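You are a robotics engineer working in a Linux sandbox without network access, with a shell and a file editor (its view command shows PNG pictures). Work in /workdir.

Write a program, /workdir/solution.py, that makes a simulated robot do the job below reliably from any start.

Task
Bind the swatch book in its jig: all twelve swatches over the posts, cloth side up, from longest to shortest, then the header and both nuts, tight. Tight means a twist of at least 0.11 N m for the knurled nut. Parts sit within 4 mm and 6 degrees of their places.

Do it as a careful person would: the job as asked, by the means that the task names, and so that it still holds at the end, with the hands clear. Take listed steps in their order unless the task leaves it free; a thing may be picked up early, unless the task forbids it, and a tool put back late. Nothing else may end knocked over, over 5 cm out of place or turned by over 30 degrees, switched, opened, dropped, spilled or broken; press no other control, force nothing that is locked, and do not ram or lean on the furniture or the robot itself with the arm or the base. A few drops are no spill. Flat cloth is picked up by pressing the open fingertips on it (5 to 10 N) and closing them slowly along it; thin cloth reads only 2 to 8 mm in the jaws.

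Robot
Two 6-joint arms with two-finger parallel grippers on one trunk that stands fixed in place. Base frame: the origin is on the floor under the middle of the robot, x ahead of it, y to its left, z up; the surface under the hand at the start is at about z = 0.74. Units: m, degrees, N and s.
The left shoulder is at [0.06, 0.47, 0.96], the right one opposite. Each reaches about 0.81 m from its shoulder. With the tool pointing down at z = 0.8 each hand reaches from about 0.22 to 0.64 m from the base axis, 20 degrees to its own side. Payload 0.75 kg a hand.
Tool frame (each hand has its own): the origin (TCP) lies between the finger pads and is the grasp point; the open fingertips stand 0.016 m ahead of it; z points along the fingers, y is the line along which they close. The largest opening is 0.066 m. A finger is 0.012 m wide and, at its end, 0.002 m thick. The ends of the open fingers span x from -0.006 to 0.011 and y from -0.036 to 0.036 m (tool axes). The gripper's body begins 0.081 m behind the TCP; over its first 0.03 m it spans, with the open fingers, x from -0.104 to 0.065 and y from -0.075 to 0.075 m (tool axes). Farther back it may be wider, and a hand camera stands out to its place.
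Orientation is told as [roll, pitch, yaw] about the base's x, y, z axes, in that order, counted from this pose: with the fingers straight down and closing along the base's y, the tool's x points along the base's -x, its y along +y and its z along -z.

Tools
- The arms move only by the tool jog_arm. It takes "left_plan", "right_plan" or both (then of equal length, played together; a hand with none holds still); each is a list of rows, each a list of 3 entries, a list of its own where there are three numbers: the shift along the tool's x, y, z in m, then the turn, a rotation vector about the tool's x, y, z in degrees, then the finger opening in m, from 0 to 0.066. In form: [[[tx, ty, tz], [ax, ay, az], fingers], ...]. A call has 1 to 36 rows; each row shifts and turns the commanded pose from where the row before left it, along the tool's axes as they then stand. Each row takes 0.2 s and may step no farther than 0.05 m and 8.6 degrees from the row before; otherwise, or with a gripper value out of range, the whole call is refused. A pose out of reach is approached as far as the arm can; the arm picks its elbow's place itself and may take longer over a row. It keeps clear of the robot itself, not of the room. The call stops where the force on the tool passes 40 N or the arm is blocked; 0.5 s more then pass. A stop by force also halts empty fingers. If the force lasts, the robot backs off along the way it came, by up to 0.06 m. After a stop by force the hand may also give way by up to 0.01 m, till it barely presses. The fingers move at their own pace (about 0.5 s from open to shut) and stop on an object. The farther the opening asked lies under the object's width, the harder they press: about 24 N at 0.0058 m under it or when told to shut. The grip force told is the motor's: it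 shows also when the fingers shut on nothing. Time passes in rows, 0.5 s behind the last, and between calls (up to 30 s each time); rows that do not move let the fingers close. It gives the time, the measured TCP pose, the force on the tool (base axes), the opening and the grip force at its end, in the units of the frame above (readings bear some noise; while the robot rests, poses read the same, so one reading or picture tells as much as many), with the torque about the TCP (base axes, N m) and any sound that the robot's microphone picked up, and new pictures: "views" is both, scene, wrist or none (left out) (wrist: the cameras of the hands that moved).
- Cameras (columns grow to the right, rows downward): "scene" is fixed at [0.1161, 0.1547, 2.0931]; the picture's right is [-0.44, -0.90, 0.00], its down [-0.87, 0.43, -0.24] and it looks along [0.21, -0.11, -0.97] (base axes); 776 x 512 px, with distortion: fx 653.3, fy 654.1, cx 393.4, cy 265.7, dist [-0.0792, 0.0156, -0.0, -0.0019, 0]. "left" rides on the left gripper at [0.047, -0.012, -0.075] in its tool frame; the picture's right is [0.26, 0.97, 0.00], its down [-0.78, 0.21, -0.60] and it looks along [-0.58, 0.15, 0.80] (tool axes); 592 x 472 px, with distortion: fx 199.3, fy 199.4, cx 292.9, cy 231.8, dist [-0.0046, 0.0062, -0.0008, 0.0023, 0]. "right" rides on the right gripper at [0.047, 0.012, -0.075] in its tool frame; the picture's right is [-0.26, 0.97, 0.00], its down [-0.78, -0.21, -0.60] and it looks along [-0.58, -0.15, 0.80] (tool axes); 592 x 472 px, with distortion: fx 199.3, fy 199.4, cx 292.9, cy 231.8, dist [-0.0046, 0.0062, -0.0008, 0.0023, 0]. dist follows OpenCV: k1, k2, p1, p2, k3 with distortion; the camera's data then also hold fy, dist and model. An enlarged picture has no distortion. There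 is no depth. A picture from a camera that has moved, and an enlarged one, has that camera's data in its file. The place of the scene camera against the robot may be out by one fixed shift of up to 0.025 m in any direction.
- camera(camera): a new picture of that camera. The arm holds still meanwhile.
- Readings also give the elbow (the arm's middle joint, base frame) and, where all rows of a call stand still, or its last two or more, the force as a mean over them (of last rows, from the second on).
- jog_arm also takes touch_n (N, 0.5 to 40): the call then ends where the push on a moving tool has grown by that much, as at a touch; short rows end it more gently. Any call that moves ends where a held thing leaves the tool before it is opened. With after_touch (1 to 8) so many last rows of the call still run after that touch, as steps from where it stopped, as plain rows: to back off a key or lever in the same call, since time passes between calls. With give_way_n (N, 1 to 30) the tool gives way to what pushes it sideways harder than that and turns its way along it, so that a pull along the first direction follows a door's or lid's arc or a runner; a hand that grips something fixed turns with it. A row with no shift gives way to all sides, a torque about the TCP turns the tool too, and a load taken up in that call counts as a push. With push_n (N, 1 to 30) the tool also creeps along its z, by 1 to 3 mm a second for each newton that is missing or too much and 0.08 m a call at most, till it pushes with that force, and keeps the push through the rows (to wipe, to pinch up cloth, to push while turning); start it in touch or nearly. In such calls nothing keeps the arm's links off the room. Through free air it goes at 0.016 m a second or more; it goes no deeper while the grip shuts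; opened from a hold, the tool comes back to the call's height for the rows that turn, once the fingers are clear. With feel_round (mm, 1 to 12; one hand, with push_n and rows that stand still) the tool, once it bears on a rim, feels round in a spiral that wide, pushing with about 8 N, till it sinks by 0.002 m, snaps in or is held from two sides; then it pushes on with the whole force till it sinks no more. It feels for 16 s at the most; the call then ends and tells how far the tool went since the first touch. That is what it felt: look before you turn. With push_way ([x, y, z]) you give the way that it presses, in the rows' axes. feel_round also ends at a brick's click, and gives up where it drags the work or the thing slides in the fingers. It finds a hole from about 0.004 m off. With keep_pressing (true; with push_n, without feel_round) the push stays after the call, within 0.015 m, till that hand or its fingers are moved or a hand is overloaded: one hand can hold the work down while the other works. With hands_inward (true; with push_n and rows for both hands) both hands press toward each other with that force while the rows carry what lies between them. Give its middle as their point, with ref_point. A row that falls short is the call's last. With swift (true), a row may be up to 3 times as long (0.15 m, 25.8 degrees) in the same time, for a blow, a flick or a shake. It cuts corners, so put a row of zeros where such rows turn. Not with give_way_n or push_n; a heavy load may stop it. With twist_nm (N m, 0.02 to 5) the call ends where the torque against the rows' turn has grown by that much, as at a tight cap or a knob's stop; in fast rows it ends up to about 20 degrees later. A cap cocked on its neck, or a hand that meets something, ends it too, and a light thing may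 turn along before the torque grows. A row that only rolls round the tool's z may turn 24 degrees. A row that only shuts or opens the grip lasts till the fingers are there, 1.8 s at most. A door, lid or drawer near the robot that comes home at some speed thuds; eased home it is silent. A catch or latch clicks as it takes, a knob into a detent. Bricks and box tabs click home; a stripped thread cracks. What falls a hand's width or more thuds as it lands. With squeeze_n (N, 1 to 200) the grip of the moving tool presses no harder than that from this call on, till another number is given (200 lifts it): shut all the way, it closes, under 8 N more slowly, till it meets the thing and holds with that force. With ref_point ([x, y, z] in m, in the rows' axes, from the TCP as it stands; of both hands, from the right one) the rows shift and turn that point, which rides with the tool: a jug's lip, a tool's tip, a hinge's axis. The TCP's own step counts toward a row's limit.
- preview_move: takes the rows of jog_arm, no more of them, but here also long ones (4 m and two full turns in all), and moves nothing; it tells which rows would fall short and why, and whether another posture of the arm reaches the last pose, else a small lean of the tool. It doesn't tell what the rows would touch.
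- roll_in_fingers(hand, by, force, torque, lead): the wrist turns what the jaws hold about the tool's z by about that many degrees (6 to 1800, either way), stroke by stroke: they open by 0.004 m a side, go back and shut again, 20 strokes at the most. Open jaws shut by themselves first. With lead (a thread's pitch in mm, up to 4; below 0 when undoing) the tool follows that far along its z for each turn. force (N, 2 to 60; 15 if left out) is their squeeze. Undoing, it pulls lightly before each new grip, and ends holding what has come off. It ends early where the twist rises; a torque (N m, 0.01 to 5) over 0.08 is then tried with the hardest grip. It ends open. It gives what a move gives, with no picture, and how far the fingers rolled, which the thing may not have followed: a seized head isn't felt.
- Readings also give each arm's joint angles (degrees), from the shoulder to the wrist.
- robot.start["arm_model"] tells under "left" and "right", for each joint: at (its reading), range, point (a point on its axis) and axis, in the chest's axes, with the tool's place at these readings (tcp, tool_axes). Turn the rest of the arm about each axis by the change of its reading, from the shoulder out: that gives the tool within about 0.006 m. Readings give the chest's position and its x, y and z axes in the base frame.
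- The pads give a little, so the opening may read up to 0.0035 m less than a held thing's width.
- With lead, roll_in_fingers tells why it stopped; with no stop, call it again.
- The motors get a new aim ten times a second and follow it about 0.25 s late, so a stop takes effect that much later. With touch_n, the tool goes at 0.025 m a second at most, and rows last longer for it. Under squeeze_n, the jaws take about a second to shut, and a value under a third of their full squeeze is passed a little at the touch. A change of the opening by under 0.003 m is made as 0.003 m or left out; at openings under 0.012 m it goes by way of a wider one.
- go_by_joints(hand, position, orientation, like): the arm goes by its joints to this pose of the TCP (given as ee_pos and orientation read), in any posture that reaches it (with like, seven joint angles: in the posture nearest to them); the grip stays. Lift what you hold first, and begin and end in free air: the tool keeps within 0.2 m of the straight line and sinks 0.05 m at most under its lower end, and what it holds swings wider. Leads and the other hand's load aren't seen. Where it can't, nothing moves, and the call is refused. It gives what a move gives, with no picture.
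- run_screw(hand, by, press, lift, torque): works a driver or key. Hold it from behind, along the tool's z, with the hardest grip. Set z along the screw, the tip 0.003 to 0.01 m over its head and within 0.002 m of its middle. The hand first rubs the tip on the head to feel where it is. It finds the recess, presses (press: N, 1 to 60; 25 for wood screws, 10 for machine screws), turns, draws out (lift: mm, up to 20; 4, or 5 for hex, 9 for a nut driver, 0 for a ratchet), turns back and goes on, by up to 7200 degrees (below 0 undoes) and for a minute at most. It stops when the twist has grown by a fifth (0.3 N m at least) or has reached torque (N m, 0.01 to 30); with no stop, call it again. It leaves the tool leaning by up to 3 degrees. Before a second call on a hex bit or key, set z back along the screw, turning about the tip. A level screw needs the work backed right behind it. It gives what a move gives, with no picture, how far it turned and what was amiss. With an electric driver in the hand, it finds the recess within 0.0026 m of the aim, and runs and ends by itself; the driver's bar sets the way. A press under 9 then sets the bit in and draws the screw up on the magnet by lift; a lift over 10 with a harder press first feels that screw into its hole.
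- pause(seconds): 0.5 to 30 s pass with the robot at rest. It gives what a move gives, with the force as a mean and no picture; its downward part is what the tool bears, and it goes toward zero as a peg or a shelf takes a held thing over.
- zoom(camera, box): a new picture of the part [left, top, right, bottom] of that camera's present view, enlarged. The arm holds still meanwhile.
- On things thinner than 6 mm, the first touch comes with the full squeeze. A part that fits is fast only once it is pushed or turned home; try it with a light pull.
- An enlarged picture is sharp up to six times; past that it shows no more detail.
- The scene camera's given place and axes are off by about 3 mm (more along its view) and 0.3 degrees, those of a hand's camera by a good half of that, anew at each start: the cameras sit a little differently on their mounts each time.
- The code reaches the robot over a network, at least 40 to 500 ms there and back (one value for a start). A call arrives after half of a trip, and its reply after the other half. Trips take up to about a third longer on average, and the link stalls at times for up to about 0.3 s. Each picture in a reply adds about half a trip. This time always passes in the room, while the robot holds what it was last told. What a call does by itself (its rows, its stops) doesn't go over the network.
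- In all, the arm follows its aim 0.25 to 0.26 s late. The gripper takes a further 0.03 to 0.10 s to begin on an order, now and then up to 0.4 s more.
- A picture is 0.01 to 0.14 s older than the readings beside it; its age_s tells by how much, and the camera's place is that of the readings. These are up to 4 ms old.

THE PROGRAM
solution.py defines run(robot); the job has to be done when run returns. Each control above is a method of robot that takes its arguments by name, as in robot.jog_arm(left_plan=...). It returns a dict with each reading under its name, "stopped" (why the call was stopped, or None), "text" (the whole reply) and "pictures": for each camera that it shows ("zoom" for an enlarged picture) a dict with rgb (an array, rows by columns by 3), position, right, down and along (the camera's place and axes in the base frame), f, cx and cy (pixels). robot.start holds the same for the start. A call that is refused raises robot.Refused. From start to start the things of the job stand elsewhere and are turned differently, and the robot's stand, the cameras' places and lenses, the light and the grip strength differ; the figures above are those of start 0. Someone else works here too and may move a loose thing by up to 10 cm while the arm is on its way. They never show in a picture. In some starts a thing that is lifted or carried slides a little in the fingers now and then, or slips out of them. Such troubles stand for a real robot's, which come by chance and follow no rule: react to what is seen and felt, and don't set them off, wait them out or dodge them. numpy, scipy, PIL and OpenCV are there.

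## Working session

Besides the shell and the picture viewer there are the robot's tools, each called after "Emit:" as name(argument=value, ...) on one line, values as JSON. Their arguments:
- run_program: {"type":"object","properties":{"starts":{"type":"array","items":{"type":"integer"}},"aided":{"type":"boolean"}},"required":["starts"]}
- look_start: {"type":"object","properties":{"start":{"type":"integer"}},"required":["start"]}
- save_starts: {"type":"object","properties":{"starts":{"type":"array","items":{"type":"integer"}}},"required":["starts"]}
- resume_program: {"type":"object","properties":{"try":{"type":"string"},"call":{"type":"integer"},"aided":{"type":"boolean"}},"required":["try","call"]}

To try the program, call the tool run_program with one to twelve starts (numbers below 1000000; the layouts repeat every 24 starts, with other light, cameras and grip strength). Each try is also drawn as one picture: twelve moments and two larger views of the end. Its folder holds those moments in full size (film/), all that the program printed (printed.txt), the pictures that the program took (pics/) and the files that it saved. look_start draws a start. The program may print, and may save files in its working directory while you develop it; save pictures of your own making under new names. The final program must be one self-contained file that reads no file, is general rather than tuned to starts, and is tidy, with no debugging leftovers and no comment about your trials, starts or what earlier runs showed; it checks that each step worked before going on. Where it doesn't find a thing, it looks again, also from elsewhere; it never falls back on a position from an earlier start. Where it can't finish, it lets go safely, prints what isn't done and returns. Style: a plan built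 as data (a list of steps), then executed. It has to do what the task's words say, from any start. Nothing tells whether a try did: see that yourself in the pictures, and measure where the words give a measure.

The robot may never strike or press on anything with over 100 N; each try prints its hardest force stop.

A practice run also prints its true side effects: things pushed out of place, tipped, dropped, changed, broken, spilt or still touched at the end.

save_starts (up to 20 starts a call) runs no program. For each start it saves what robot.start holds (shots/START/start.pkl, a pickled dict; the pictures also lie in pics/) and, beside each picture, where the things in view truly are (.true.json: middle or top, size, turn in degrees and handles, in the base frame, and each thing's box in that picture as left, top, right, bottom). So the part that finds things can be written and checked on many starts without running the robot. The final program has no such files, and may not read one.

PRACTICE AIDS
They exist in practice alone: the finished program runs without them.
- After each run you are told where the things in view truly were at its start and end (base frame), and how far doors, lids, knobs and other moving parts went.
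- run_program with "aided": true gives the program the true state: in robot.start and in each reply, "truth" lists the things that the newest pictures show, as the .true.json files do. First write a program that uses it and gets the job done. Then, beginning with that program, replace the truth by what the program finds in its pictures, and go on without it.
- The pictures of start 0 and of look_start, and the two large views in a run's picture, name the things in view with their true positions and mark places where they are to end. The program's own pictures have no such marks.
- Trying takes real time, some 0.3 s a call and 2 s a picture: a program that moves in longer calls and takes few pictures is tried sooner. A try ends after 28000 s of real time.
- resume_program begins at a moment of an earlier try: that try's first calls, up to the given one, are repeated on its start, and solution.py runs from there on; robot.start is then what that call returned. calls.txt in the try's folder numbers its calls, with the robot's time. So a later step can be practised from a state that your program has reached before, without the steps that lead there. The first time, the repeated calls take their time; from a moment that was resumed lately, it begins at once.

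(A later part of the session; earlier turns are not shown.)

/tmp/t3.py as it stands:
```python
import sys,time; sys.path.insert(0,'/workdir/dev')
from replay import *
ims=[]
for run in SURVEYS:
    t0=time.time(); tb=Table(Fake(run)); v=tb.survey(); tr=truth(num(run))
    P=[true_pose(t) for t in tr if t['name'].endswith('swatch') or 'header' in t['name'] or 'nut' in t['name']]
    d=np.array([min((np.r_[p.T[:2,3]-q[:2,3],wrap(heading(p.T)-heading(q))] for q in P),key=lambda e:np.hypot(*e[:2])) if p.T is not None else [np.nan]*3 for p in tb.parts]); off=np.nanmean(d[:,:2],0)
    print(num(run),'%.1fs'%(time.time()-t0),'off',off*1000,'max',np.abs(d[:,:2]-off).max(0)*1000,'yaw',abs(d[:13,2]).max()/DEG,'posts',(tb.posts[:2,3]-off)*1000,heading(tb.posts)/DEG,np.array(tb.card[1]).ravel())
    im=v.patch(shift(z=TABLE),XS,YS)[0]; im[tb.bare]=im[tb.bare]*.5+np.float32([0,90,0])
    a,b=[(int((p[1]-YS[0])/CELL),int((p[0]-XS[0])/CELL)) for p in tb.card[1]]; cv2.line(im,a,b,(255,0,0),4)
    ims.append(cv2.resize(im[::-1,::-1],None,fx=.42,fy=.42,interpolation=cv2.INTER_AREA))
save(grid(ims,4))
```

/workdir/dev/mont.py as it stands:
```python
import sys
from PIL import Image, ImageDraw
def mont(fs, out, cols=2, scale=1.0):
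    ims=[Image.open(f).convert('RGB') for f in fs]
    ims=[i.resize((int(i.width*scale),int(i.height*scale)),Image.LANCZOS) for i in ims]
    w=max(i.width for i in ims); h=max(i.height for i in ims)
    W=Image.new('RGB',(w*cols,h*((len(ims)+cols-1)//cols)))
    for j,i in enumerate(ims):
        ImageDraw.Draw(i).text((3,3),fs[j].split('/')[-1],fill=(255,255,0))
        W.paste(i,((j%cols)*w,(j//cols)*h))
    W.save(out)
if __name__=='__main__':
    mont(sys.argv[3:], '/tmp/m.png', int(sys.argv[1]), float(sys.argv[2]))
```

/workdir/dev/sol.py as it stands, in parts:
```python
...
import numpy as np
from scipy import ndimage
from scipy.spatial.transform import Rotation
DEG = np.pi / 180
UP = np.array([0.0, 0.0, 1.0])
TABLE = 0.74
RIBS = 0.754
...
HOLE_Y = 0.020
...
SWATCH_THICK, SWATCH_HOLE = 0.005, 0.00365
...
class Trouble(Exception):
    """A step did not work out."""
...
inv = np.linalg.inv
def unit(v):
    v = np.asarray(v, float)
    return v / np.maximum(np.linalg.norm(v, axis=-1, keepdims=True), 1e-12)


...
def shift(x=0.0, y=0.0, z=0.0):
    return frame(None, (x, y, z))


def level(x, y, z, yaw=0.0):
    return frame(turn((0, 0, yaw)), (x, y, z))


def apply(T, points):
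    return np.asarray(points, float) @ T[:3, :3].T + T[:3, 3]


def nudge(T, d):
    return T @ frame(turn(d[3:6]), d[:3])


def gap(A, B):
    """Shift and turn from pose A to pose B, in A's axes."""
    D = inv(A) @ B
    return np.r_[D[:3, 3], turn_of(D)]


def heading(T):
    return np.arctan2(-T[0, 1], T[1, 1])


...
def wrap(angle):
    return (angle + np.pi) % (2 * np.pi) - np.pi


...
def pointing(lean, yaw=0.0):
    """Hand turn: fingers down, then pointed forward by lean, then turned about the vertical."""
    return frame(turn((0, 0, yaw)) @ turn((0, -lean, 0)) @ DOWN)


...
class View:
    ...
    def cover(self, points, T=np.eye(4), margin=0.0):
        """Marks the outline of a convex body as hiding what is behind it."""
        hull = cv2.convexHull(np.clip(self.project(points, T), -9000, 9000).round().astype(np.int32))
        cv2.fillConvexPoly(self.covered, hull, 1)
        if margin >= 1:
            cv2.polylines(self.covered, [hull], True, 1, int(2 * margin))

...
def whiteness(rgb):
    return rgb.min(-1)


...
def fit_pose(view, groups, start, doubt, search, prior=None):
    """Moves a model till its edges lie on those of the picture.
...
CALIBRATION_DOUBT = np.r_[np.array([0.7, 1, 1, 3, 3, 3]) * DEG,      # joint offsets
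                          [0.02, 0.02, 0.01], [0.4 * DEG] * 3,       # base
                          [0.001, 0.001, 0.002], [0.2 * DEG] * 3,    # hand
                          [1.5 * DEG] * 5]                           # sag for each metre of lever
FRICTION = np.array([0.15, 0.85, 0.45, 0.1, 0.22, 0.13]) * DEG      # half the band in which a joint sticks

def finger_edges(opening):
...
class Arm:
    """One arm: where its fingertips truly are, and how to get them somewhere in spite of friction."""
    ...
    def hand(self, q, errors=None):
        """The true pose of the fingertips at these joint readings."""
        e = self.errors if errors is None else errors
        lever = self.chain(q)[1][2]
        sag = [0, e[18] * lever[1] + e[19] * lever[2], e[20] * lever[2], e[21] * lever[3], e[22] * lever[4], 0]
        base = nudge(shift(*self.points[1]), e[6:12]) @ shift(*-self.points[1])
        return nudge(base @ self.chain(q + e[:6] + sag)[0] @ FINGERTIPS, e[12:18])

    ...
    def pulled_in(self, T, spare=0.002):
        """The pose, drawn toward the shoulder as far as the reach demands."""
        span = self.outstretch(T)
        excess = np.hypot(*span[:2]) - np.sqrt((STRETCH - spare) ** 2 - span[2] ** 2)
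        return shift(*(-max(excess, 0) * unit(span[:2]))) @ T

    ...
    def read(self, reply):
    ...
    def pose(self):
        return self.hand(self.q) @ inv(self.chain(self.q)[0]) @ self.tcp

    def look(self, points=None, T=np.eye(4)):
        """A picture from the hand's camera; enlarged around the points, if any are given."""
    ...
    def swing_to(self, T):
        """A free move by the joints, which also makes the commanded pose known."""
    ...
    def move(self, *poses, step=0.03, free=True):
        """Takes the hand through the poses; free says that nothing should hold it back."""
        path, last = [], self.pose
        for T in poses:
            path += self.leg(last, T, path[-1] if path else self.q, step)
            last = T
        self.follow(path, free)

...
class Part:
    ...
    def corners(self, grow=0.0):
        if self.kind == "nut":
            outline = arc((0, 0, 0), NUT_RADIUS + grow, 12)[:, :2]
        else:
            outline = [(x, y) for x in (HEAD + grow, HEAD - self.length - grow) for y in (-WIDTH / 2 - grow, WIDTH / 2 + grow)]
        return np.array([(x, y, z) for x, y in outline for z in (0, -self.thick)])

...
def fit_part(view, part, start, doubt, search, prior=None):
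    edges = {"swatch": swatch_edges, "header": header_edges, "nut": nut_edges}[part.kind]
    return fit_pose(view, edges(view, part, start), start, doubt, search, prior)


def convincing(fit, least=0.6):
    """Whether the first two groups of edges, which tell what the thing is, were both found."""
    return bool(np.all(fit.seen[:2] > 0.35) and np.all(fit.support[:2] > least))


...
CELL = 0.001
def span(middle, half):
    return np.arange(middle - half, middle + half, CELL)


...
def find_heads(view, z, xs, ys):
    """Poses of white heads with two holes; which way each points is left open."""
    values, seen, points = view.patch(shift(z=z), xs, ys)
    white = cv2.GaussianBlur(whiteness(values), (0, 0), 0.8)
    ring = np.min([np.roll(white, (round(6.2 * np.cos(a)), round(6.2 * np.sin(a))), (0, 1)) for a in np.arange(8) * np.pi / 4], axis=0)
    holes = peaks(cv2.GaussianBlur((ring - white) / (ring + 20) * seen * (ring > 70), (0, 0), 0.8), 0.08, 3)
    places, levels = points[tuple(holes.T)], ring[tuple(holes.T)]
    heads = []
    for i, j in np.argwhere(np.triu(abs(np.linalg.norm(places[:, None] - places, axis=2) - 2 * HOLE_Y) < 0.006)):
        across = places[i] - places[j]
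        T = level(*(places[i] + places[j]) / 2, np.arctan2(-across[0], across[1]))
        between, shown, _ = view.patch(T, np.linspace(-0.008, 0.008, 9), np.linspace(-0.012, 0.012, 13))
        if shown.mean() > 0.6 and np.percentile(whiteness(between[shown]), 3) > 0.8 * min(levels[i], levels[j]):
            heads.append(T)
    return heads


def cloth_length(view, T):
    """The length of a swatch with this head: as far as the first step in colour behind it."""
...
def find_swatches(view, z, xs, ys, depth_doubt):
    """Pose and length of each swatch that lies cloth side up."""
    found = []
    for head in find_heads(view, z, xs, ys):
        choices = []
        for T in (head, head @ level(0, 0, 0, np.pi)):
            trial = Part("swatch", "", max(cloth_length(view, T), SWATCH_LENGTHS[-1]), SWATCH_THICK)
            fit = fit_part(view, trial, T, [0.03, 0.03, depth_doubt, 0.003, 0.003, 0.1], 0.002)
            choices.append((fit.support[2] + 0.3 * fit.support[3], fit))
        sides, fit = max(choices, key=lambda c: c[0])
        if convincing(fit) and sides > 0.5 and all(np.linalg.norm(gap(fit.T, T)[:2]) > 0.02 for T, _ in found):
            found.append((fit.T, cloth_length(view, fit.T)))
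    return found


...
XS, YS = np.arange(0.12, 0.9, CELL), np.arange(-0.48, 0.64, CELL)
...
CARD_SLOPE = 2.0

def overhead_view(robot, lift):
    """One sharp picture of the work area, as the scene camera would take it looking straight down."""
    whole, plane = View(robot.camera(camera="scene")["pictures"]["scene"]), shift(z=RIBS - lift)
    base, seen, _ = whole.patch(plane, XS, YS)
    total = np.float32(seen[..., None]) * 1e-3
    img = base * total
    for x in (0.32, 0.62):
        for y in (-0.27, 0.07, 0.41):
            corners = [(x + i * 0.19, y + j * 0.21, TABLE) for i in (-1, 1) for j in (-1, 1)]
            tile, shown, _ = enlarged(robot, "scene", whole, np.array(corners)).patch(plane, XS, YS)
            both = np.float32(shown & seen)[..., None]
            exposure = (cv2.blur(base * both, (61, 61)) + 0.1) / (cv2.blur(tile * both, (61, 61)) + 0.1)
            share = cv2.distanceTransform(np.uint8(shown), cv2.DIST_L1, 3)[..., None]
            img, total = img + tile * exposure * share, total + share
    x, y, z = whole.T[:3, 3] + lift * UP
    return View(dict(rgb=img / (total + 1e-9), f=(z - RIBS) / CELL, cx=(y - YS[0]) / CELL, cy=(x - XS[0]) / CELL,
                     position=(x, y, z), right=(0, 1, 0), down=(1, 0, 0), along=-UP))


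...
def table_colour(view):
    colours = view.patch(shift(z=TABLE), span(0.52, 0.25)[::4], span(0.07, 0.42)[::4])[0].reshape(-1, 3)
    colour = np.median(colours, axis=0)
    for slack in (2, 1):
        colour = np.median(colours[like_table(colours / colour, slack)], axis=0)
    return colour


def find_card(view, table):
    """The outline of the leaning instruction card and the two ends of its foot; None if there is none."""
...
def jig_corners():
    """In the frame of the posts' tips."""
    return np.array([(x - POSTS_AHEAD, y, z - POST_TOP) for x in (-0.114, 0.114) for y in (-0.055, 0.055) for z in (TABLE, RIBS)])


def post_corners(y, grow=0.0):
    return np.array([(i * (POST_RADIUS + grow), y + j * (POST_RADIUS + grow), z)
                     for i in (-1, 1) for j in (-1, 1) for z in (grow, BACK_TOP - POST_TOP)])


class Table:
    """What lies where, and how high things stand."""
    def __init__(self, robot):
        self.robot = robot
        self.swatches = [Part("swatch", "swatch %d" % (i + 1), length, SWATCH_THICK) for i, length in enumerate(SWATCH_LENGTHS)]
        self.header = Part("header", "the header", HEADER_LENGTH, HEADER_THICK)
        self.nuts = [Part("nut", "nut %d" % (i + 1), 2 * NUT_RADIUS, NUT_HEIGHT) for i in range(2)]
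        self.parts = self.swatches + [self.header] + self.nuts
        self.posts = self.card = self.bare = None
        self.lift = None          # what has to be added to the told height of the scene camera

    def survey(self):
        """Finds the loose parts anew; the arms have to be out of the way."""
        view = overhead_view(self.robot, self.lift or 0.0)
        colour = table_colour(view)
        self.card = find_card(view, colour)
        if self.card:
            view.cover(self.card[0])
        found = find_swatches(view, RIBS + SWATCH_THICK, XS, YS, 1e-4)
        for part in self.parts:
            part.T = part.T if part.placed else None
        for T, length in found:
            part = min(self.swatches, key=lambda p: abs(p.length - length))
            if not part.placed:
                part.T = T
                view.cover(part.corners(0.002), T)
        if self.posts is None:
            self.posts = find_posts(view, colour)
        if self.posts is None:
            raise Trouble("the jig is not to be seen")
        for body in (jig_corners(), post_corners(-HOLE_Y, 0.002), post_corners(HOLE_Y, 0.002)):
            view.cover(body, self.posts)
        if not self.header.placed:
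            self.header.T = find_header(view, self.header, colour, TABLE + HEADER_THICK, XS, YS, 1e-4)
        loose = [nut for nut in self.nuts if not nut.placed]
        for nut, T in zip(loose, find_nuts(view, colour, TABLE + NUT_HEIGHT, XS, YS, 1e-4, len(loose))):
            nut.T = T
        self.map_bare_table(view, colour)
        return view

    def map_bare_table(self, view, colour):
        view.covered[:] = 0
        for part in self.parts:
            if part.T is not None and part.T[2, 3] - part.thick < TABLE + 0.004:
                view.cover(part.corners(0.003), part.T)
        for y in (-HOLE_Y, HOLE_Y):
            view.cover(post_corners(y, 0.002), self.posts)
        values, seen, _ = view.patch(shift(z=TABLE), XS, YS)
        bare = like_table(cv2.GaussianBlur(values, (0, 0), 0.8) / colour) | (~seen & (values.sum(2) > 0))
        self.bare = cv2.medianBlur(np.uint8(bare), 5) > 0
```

```bash
cd /workdir; python3 - <<'E'
p='src/e_survey.py'; s=open(p).read()
s=s.replace("def overhead_view(robot, lift):","def overhead_view(robot):").replace("shift(z=RIBS - lift)","shift(z=RIBS)").replace("whole.T[:3, 3] + lift * UP","whole.T[:3, 3]")
s=s.replace('''        view = overhead_view(self.robot, self.lift or 0.0)
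        colour = table_colour(view)
        self.card = find_card(view, colour)
        if self.card:
            view.cover(self.card[0])
        found = find_swatches(view, RIBS + SWATCH_THICK, XS, YS, 1e-4)
        for part in self.parts:
            part.T = part.T if part.placed else None
        for T, length in found:
            part = min(self.swatches, key=lambda p: abs(p.length - length))
            if not part.placed:
''','''        view = overhead_view(self.robot)
        colour = table_colour(view)
        if self.lift is None:
            lengths = [length for _, length in find_swatches(view, RIBS + SWATCH_THICK, XS, YS, 1e-4)]
            if len(lengths) < 4:
                raise Trouble("the swatches are not to be seen")
            true = sum(self.swatch_of(length).length for length in lengths)
            self.lift = (true / sum(lengths) - 1) * (view.T[2, 3] - RIBS)
        view.T[2, 3] += self.lift
        self.card = find_card(view, colour)
        if self.card:
            view.cover(self.card[0])
        for part in self.parts:
            part.T = part.T if part.placed else None
        for T, length in find_swatches(view, RIBS + SWATCH_THICK, XS, YS, 1e-4):
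            part = self.swatch_of(length)
            if not part.placed:
''')
s=s.replace('''    def survey(self):''','''    def swatch_of(self, length):
        return min(self.swatches, key=lambda part: abs(part.length - length))

    def survey(self):''')
s=s.replace("self.posts = self.card = self.bare = None","self.posts = self.card = self.top = self.fixed = None")
s=s.replace("self.map_bare_table(","self.map_heights(").replace("def map_bare_table","def map_heights")
i=s.index("        self.bare = cv2.medianBlur")
s=s[:i]+'''        labels, _ = ndimage.label(cv2.medianBlur(np.uint8(bare), 5))
        bare = labels == 1 + np.argmax(np.bincount(labels.ravel())[1:])
        self.top = cv2.fillConvexPoly(np.zeros(bare.shape, np.uint8), cv2.convexHull(cv2.findNonZero(np.uint8(bare))), 1)
        self.top = cv2.erode(self.top, np.ones((7, 7)))
        self.fixed = np.float32(np.where(bare | (self.top == 0), TABLE, RIBS))
        raise_to(self.fixed, apply(self.posts, jig_corners()))
        for y in (-HOLE_Y, HOLE_Y):
            raise_to(self.fixed, apply(self.posts, post_corners(y)))
        if self.card:
            right, left = self.card[1]
            along = unit(left - right)
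            x, y = np.meshgrid(XS - right[0], YS - right[1], indexing="ij")
            sideways, behind = x * along[0] + y * along[1], x * along[1] - y * along[0]
            beside = (sideways < -0.01) | (sideways > np.linalg.norm(left - right) + 0.01)
            self.fixed = np.maximum(self.fixed, np.float32(np.where(beside | (behind < 0), TABLE, RIBS + CARD_SLOPE * behind)))

    def heights(self, without=None):
        heights = self.fixed.copy()
        for part in self.parts:
            if part.T is not None and part is not without:
                raise_to(heights, apply(part.T, part.corners()))
        return heights


def cells(points):
    return (np.clip(((points[..., 0] - XS[0]) / CELL).round().astype(int), 0, len(XS) - 1),
            np.clip(((points[..., 1] - YS[0]) / CELL).round().astype(int), 0, len(YS) - 1))


def raise_to(heights, corners):
    """Enters a convex body in a height map."""
    inside = cv2.fillConvexPoly(np.zeros(heights.shape, np.uint8), cv2.convexHull(np.int32(cells(corners)[::-1]).T.copy()), 1) > 0
    heights[inside] = np.maximum(heights[inside], corners[:, 2].max())


'''
open(p,'w').write(s)
p='src/d_parts.py'; s=open(p).read()
s=s.replace('''        if convincing(fit) and sides > 0.5 and all(np.linalg.norm(gap(fit.T, T)[:2]) > 0.02 for T, _ in found):
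            found.append((fit.T, cloth_length(view, fit.T)))''','''        length = cloth_length(view, fit.T)
        if convincing(fit) and sides > 0.5 and length > 0.05 and all(np.linalg.norm(gap(fit.T, T)[:2]) > 0.02 for T, _ in found):
            found.append((fit.T, length))''')
s=s.replace('''        if shown.mean() > 0.6 and np.percentile(whiteness(between[shown]), 3) > 0.8 * min(levels[i], levels[j]):
            heads.append(T)''','''        if shown.mean() > 0.6 and np.percentile(whiteness(between[shown]), 3) > 0.8 * min(levels[i], levels[j]):
            red, _, blue = np.median(between[shown], axis=0)
            if blue < 1.2 * red:
                heads.append(T)''')
open(p,'w').write(s)
E
cat > src/f_calibrate.py <<'E'
# ---------------------------------------------------------------- where a hand truly is

TRAVEL = 0.875                # height of the fingertips on the way from place to place


def park_pose(arm):
    return shift(0.02, arm.side * 0.22, 0.92) @ pointing(0, -arm.side * 90 * DEG)


def raised(T, z):
    return shift(z=max(z - T[2, 3], 0)) @ T


def travel(arm, T):
    """Up, across and down."""
    arm.move(arm.pulled_in(raised(arm.pose, TRAVEL)), arm.pulled_in(raised(T, TRAVEL)), T)


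def fit_fingers(arm, view):
    """The place of the camera on the hand, from the fingers in its picture, and how sure that is."""
    covered, view.covered = view.covered, np.zeros_like(view.covered)
    edges = finger_edges(arm.width)
    fit = fit_pose(view, lambda pose: [(edges, darkness, 0.0)], view.T @ inv(arm.mount), MOUNT_DOUBT, 0.003,
                   view.T @ inv(arm.told_mount))
    view.covered = covered
    return gap(view.T @ inv(arm.told_mount), fit.T), fit.support[0]


def match_heads(view, swatches, slack):
    """Pairs the heads in a picture with known swatches, allowing for one common shift."""
    x, y = view.T[:2, 3] + 0.1 * view.T[:2, 2]
    heads = find_heads(view, RIBS + SWATCH_THICK, span(x, 0.25), span(y, 0.25))
    if not heads:
        return []
    offsets = np.array([[T[:2, 3] - part.T[:2, 3] for part in swatches] for T in heads])
    shifts = [d for d in offsets.reshape(-1, 2) if np.linalg.norm(d) < slack] + [np.zeros(2)]
    common = max(shifts, key=lambda d: np.exp(-((offsets - d) ** 2).sum(2) / 0.02 ** 2).sum() - np.linalg.norm(d) / 0.1)
    pairs = []
    for i, j in np.argwhere(np.linalg.norm(offsets - common, axis=2) < 0.025):
        T = heads[i] @ level(0, 0, 0, 0 if heads[i][:3, 0] @ swatches[j].T[:3, 0] > 0 else np.pi)
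        fit = fit_part(view, swatches[j], T, [0.02, 0.02, 0.02, slack, slack, 0.1], 0.002)
        if convincing(fit):
            pairs.append((swatches[j], fit.T))
    return pairs


def calibrate(arm, table):
    """Learns the arm's errors from pictures of the swatches, taken with the hand in several postures."""
    swatches = [part for part in table.swatches if part.T is not None and not part.placed]
    own = sorted(swatches, key=lambda part: -arm.side * part.T[1, 3])[:6]
    board, posts = np.mean([part.T[:2, 3] for part in own], axis=0), table.posts[:2, 3]
    holes = np.array([(0, -HOLE_Y, 0), (0, HOLE_Y, 0)])
    sightings, mounts = [], []

    def misses(scaled):
        rows = [scaled]
        for q, told, known, rays in sightings:
            local = apply(inv(arm.hand(q, scaled * CALIBRATION_DOUBT) @ told @ arm.mount), known)
            rows.append((local - rays * np.linalg.norm(local, axis=1)[:, None]).ravel() / 0.001)
        return np.concatenate(rows)

    for place, z, lean, yaw in [(board - (0.03, 0), 0.92, 0, 0), (board, 0.88, 0, -50), (board + (0.06, 0), 0.88, 30, 0),
                                (board - (0.1, 0), 0.88, -10, 25), (board - (0.08, 0.1 * arm.side), 0.88, 25, -80),
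                                (posts - (0.16, 0), 0.88, 0, 60), (posts - (0.05, 0), 0.88, 30, 0),
                                (posts, 0.88, 20, -50), (posts - (0.06, 0), 0.88, 10, 10)]:
        arm.move(arm.pulled_in(shift(*place, z) @ pointing(lean * DEG, arm.side * yaw * DEG), 0.01))
        view = arm.look()
        mounts.append(fit_fingers(arm, view))
        best = sorted(mounts, key=lambda m: -m[1])[:max(len(mounts) * 2 // 3, 1)]
        arm.mount = inv(nudge(inv(arm.told_mount), np.median([m[0] for m in best], axis=0)))
        pairs = match_heads(view, swatches, 0.025 if len(sightings) > 1 else 0.06)
        if len(pairs) >= 2:
            sightings.append((arm.q, inv(arm.hand(arm.q)) @ view.hand, np.vstack([apply(part.T, holes) for part, _ in pairs]),
                              unit(np.vstack([apply(inv(view.T) @ T, holes) for _, T in pairs]))))
            result = least_squares(misses, arm.errors / CALIBRATION_DOUBT, loss="soft_l1", f_scale=2)
            arm.errors = result.x * CALIBRATION_DOUBT
        note("cal", arm.name, len(pairs), "fingers %.2f" % mounts[-1][1], mm(mounts[-1][0][:3]),
             "before", mm(np.mean([gap(p.T, T)[:3] for p, T in pairs], axis=0)) if pairs else None, "rms %.2f" % np.std(result.fun[23:]) if sightings else "")
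    note("errors", np.round(arm.errors[:6] / DEG, 2), mm(arm.errors[6:9]), np.round(arm.errors[9:12] / DEG, 2), mm(arm.errors[12:15]), np.round(arm.errors[15:] / DEG, 2))
    if len(sightings) < 4 or np.median(abs(result.fun[len(CALIBRATION_DOUBT):])) > 1.5:
        raise Trouble("the %s hand could not be located" % arm.name)


E
sed -i 's/^from scipy import ndimage$/from scipy import ndimage\nfrom scipy.optimize import least_squares/' src/a_geometry.py
sed -i 's/^FRICTION = /MOUNT_DOUBT = [0.002] * 3 + [0.25 * DEG] * 3\nFRICTION = /' src/c_arm.py
cat > dev/dbg.py <<'E'
# ---- development only
import pickle, traceback
np.set_printoptions(precision=4, suppress=True, linewidth=200)
LOG = []; STATE = {'n': 0, 't': 0}
NOTES = []
class Spy:
    def __init__(s, robot):
        s._r = robot; s.start = robot.start; s.Refused = robot.Refused; s.truth = robot.start.get('truth')
    def __getattr__(s, name):
        def call(**k):
            r = getattr(s._r, name)(**k); STATE['n'] += 1; STATE['t'] = r.get('time', STATE['t'])
            LOG.append((STATE['n'], name, k, {a: (b if a != 'pictures' else {c: {x: y for x, y in p.items() if x != 'rgb'} for c, p in b.items()}) for a, b in r.items()}))
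            if r.get('truth'): s.truth = r['truth']
            if 'heard' in r.get('text', '') or 'sound' in r.get('text', ''): note('SOUND', [l for l in r['text'].split('\n') if 'heard' in l or 'sound' in l])
            return r
        return call
def note(*a):
    NOTES.append('%d t%.0f ' % (STATE['n'], STATE['t']) + ' '.join(str(x) for x in a))
def dump(**more):
    pickle.dump(LOG, open('log.pkl', 'wb')); open('notes.txt', 'w').write('\n'.join(NOTES) + '\n')
    if more: pickle.dump(more, open('more.pkl', 'wb'))
def mm(v): return np.round(np.array(v) * 1000, 1)
def show(T): return '%s yaw %.1f tilt %s' % (mm(T[:3, 3]), heading(T) / DEG, np.round(T[:2, 2] / DEG, 1))
def dshow(d): return '%s %s' % (mm(d[:3]), np.round(np.array(d[3:]) / DEG, 1))
E
cat > dev/build.sh <<'E'
#!/bin/bash
# usage: build.sh [test file]  -> solution.py
cd /workdir; cat src/*.py > solution.py
if [ -n "$1" ]; then cat dev/dbg.py "$1" >> solution.py; fi
cat src/*.py dev/dbg.py > dev/sol.py
python3 -m py_compile solution.py
E
cat > dev/t_cal.py <<'E'
def run(robot):
    robot = Spy(robot)
    arms = [Arm(robot, n) for n in ('left', 'right')]; table = Table(robot)
    try:
        for a in arms: a.swing_to(park_pose(a))
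        table.survey()
        for a in arms:
            calibrate(a, table)
            # views of the posts
            for lean, back, z in ((25, .05, .84), (25, .06, .80), (15, .1, .80)):
                T = a.pulled_in(shift(table.posts[0, 3] - back, table.posts[1, 3], z) @ pointing(lean * DEG))
                travel(a, T); note('arrive', dshow(gap(T, a.pose)))
                v = a.look(np.vstack([post_corners(y, .008) for y in (-.02, .02)]), table.posts); VIEWS.append((STATE['n'], v.T))
            T = a.pulled_in(shift(table.posts[0, 3] - .05, table.posts[1, 3], .86) @ pointing(25 * DEG)); travel(a, T)
            for k in range(3):
                for dz, dx in ((0, -.03), (.015, 0), (.008, 0), (.004, 0), (0, 0), (-.004, 0), (-.012, 0)):
                    U = shift(dx, 0, dz) @ T; a.move(U, step=.01); note('miss', dz, mm(a.pose[:3, 3] - U[:3, 3]), round(wrap(heading(a.pose)) / DEG, 1))
            note('lead', np.round(a.lead.T / DEG, 2).tolist())
            travel(a, park_pose(a))
    except Exception:
        traceback.print_exc()
    finally:
        dump(views=VIEWS, posts=table.posts)
VIEWS = []
E
dev/build.sh dev/t_cal.py; sed -i 's/tb.bare/(tb.fixed<.745)/g' /tmp/t3.py; python3 /tmp/t3.py
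```

```text
17 5.7s off [-4.14  2.02] max [0.94 1.14] yaw 0.9181919999244247 posts [578.35 122.02] 0.3252487802457981 [ 0.77 -0.15  0.74  0.27]
4 5.1s off [-5.62 -2.29] max [1.33 1.18] yaw 0.7031971649006943 posts [478.93 119.41] -0.20098697494290463 [ 0.66 -0.11  0.67  0.31]
10 4.9s off [-7.64 -7.49] max [1.13 0.88] yaw 0.8017078729959343 posts [578.6  69.4] -0.1314309819401677 [ 0.74 -0.12  0.76  0.3 ]
20 5.6s off [ 5.82 -7.09] max [1.93 1.11] yaw 0.5917559336708917 posts [530.47  21.5 ] 0.32022175108914397 [ 0.73 -0.24  0.71  0.18]
25 5.9s off [-4.34  2.43] max [0.36 0.56] yaw 0.6411322074687865 posts [478.97 119.76] -0.00366350973620825 [ 0.61 -0.11  0.62  0.31]
3 6.1s off [ 1.26 -4.7 ] max [1.34 1.31] yaw 0.8772548074931185 posts [528.24  71.28] 0.1655381235743801 [ 0.74 -0.1   0.69  0.32]
32 5.9s off [-2.09 -3.31] max [1.02 1.46] yaw 0.5938110646826041 posts [528.74 -29.66] -0.05224928168103853 [ 0.71 -0.18  0.7   0.24]
38 5.5s off [0.45 3.49] max [1.83 2.19] yaw 0.7427938261933065 posts [528.94 -30.56] -0.3554190883234471 [ 0.72 -0.14  0.7   0.27]
42 6.0s off [-9.84 -3.92] max [1.98 1.92] yaw 0.8900828864462775 posts [479.98 -31.59] 0.29749395767167947 [ 0.65 -0.28  0.67  0.14]
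9 5.1s off [ 0.24 -1.58] max [1.22 1.21] yaw 0.7077802972042423 posts [578.64  70.44] 0.20081575082251146 [ 0.77 -0.2   0.74  0.22]
```

Emit:
run_program(starts=[6], aided=true)

```text
start 6: the program ran to its end; ended at 152 s after 103 calls; force stops 0; side effects: none; picture: runs/012_start6/film.png
truly, at the start (base frame, m): black swatch middle [0.372, -0.071, 0.756], turned -100.0 degrees; brown swatch middle [0.365, 0.39, 0.756], turned -75.0 degrees; red swatch middle [0.357, -0.158, 0.756], turned -100.0 degrees; orange swatch middle [0.388, 0.305, 0.756], turned -75.0 degrees; yellow swatch middle [0.341, -0.244, 0.756], turned -100.0 degrees; green swatch middle [0.411, 0.22, 0.756], turned -75.0 degrees; teal swatch middle [0.529, -0.188, 0.756], turned -100.0 degrees; blue swatch middle [0.557, 0.35, 0.756], turned -75.0 degrees; purple swatch middle [0.544, -0.102, 0.756], turned -100.0 degrees; pink swatch middle [0.513, -0.275, 0.756], turned -100.0 degrees; beige swatch middle [0.534, 0.435, 0.756], turned -75.0 degrees; white swatch middle [0.58, 0.265, 0.756], turned -75.0 degrees; book header middle [0.303, 0.038, 0.745], turned 132.0 degrees; knurled nut middle [0.574, 0.019, 0.748], turned -156.0 degrees; knurled nut middle [0.613, 0.037, 0.748], turned 49.0 degrees; swatch book back middle [0.452, 0.07, 0.791], turned -90.0 degrees
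truly, at the end (base frame, m): black swatch middle [0.372, -0.071, 0.756], turned -100.0 degrees; brown swatch middle [0.365, 0.39, 0.756], turned -75.0 degrees; red swatch middle [0.357, -0.158, 0.756], turned -100.0 degrees; orange swatch middle [0.388, 0.305, 0.756], turned -75.0 degrees; yellow swatch middle [0.341, -0.244, 0.756], turned -100.0 degrees; green swatch middle [0.411, 0.22, 0.756], turned -75.0 degrees; teal swatch middle [0.529, -0.188, 0.756], turned -100.0 degrees; blue swatch middle [0.557, 0.35, 0.756], turned -75.0 degrees; purple swatch middle [0.544, -0.102, 0.756], turned -100.0 degrees; pink swatch middle [0.513, -0.275, 0.756], turned -100.0 degrees; beige swatch middle [0.534, 0.435, 0.756], turned -75.0 degrees; white swatch middle [0.58, 0.265, 0.756], turned -75.0 degrees; book header middle [0.303, 0.038, 0.745], turned 132.0 degrees; knurled nut middle [0.574, 0.019, 0.748], turned -156.0 degrees; knurled nut middle [0.613, 0.037, 0.748], turned 49.0 degrees
```

```bash
cd /workdir; cat runs/012_start6/notes.txt; ls runs/012_start6/pics/*zoom.png | tail -6 | xargs python3 dev/mont.py 3 1
```

```text
11 t16 cal left 4 fingers 1.00 [ 1.2 -2.6  0.5] before [ 7.5 -7.8 -3.2] rms 0.07
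13 t19 cal left 4 fingers 1.00 [ 1.1 -2.6  0.5] before [-0.4 -0.6  0.3] rms 0.09
15 t22 cal left 3 fingers 1.00 [ 1.2 -2.6  0.4] before [0.3 2.3 0.4] rms 0.10
17 t25 cal left 5 fingers 1.00 [ 1.1 -2.6  0.5] before [ 0.1  0.9 -0.2] rms 0.09
19 t30 cal left 2 fingers 0.99 [ 1.1 -2.5  0.7] before [ 0.2 -0.2 -0.2] rms 0.09
21 t35 cal left 2 fingers 1.00 [ 1.2 -2.6  0.5] before [-1.  -1.5  0.9] rms 0.10
23 t38 cal left 3 fingers 1.00 [ 1.1 -2.5  0.7] before [ 0.3  0.4 -0.8] rms 0.10
25 t42 cal left 1 fingers 1.00 [ 1.1 -2.5  0.6] before [ 0.6 -2.9 -2.5] rms 0.10
27 t44 cal left 2 fingers 1.00 [ 1.1 -2.5  0.9] before [ 1.   0.2 -1. ] rms 0.10
27 t44 errors [ 0.06  0.01 -0.2  -0.04  2.35  1.7 ] [ 4.6 -0.1  0.2] [-0.26  0.05 -0.02] [ 1.3 -0.4 -0.1] [ 0.06  0.05 -0.01 -0.04 -0.14 -0.18  0.24 -0.15]
28 t47 arrive [ 0.7  1.5 -1. ] [-0.1  0.2  0.2]
30 t49 arrive [ 1.9 -0.5 -0.9] [ 0.4 -0.2 -0.1]
32 t52 arrive [-0.5 -0.4  0. ] [0.1 0.  0.1]
35 t56 miss 0 [-2.1 -1.5 -4.5] 0.0
36 t57 miss 0.015 [ 1.2  1.7 -1. ] -0.0
37 t58 miss 0.008 [ 0.2 -0.6  1.4] 0.2
38 t59 miss 0.004 [ 0.1 -0.6 -0.3] 0.0
39 t60 miss 0 [-0.2 -0.1  1.1] -0.3
40 t61 miss -0.004 [-0.4  0.2 -0.1] -0.1
41 t62 miss -0.012 [-0.2  0.2 -0.9] 0.2
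42 t63 miss 0 [-1.2 -1.4 -0.2] -0.2
43 t65 miss 0.015 [-0.2 -0.  -0.4] 0.0
44 t66 miss 0.008 [-0.4  0.7 -0.7] 0.3
45 t67 miss 0.004 [-0.3  0.8 -2.3] -0.0
46 t68 miss 0 [0.2 0.1 0.7] 0.1
47 t68 miss -0.004 [ 0.1 -0.6 -1.7] -0.2
48 t69 miss -0.012 [ 0.7 -0.3  0.8] -0.1
49 t71 miss 0 [-0.3  0.2  0. ] -0.1
50 t72 miss 0.015 [ 0.2 -0.2  1. ] -0.2
51 t73 miss 0.008 [ 0.3 -0.4  0.7] 0.2
52 t74 miss 0.004 [ 0.1  0.  -0.1] 0.2
53 t75 miss 0 [-0.3 -0.9 -0.4] -0.2
54 t76 miss -0.004 [-1.1 -1.2  1.1] -0.4
55 t77 miss -0.012 [-0.2 -1.4 -0.5] 0.1
55 t77 lead [[0.02, -1.26, -0.55, -0.29, 0.1, 0.01], [0.11, 0.85, 0.43, 0.11, 0.28, 0.11]]
58 t86 cal right 4 fingers 1.00 [2.1 0.9 0.2] before [  5.  -12.7  -2.7] rms 0.11
60 t88 cal right 4 fingers 1.00 [2.1 0.9 0.2] before [-0.5  2.1  0.1] rms 0.10
62 t91 cal right 3 fingers 0.97 [2.1 0.8 0.5] before [ 0.3  1.4 -0.1] rms 0.11
64 t94 cal right 5 fingers 1.00 [2.1 0.9 0.1] before [ 0.6 -0.3 -0.2] rms 0.11
66 t99 cal right 2 fingers 0.97 [2.2 0.9 0. ] before [-0.4  0.9 -0.8] rms 0.10
68 t104 cal right 3 fingers 0.96 [2.2 0.9 0.2] before [ 0.4 -0.1 -1. ] rms 0.13
70 t108 cal right 3 fingers 1.00 [2.1 0.9 0.2] before [ 0.5  0.1 -0.9] rms 0.13
72 t111 cal right 1 fingers 1.00 [2.1 0.9 0.2] before [ 0.4  0.4 -0.2] rms 0.13
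74 t114 cal right 3 fingers 0.87 [2.  0.7 0.9] before [ 0.1  0.  -0.8] rms 0.15
74 t114 errors [-0.72  0.25 -0.12  2.77 -2.43 -0.23] [-12.9  -3.2  -1.2] [ 0.18 -0.26 -0.22] [ 1.2  0.2 -0.7] [ 0.06  0.01 -0.   -0.1   0.12  0.28  0.05  0.3 ]
75 t117 arrive [-1.2  3.8 -2.6] [-0.9 -0.2  0.4]
77 t119 arrive [-0.6 -0.9 -0.6] [0.3 0.2 0.5]
79 t122 arrive [ 0.6  1.2 -2.1] [ 0.1  0.2 -0.4]
82 t125 miss 0 [-3.3 -0.9 -6.2] 0.1
83 t127 miss 0.015 [-1.6 -1.3 -1.2] 0.2
84 t128 miss 0.008 [-0.   0.3 -0.3] -0.3
85 t129 miss 0.004 [-0.2  0.1 -1.7] 0.0
86 t130 miss 0 [-0.2  0.1 -0.8] 0.2
87 t131 miss -0.004 [0.5 0.5 0.3] -0.3
88 t132 miss -0.012 [1.1 1.8 8.9] -0.2
89 t133 miss 0 [ 1.1 -1.2  0.6] -0.2
90 t135 miss 0.015 [-1.3 -1.7 -1.5] 0.1
91 t136 miss 0.008 [-0.4  0.7 -0.8] 0.1
92 t137 miss 0.004 [-0.   0.5 -0.3] 0.2
93 t138 miss 0 [0.4 0.7 2.3] -0.0
94 t138 miss -0.004 [1.1 1.7 6.3] -0.0
95 t140 miss -0.012 [ 0.8  0.5 -0.8] -0.0
96 t141 miss 0 [0.4 1.2 1.5] -0.0
97 t142 miss 0.015 [ 0.7 -1.2 -0.7] 0.1
98 t143 miss 0.008 [-0.2 -0.7 -2.7] -0.1
99 t144 miss 0.004 [-0.6 -0.5 -2.4] -0.4
100 t145 miss 0 [-0.5  1.5  0.8] 0.4
101 t146 miss -0.004 [0.3 0.1 1.5] 0.0
102 t147 miss -0.012 [ 0.1 -0.7  1.2] -0.1
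102 t147 lead [[0.07, -0.93, -1.71, -0.18, 0.61, -0.27], [0.13, 1.03, 0.55, 0.14, 0.24, 0.18]]
```

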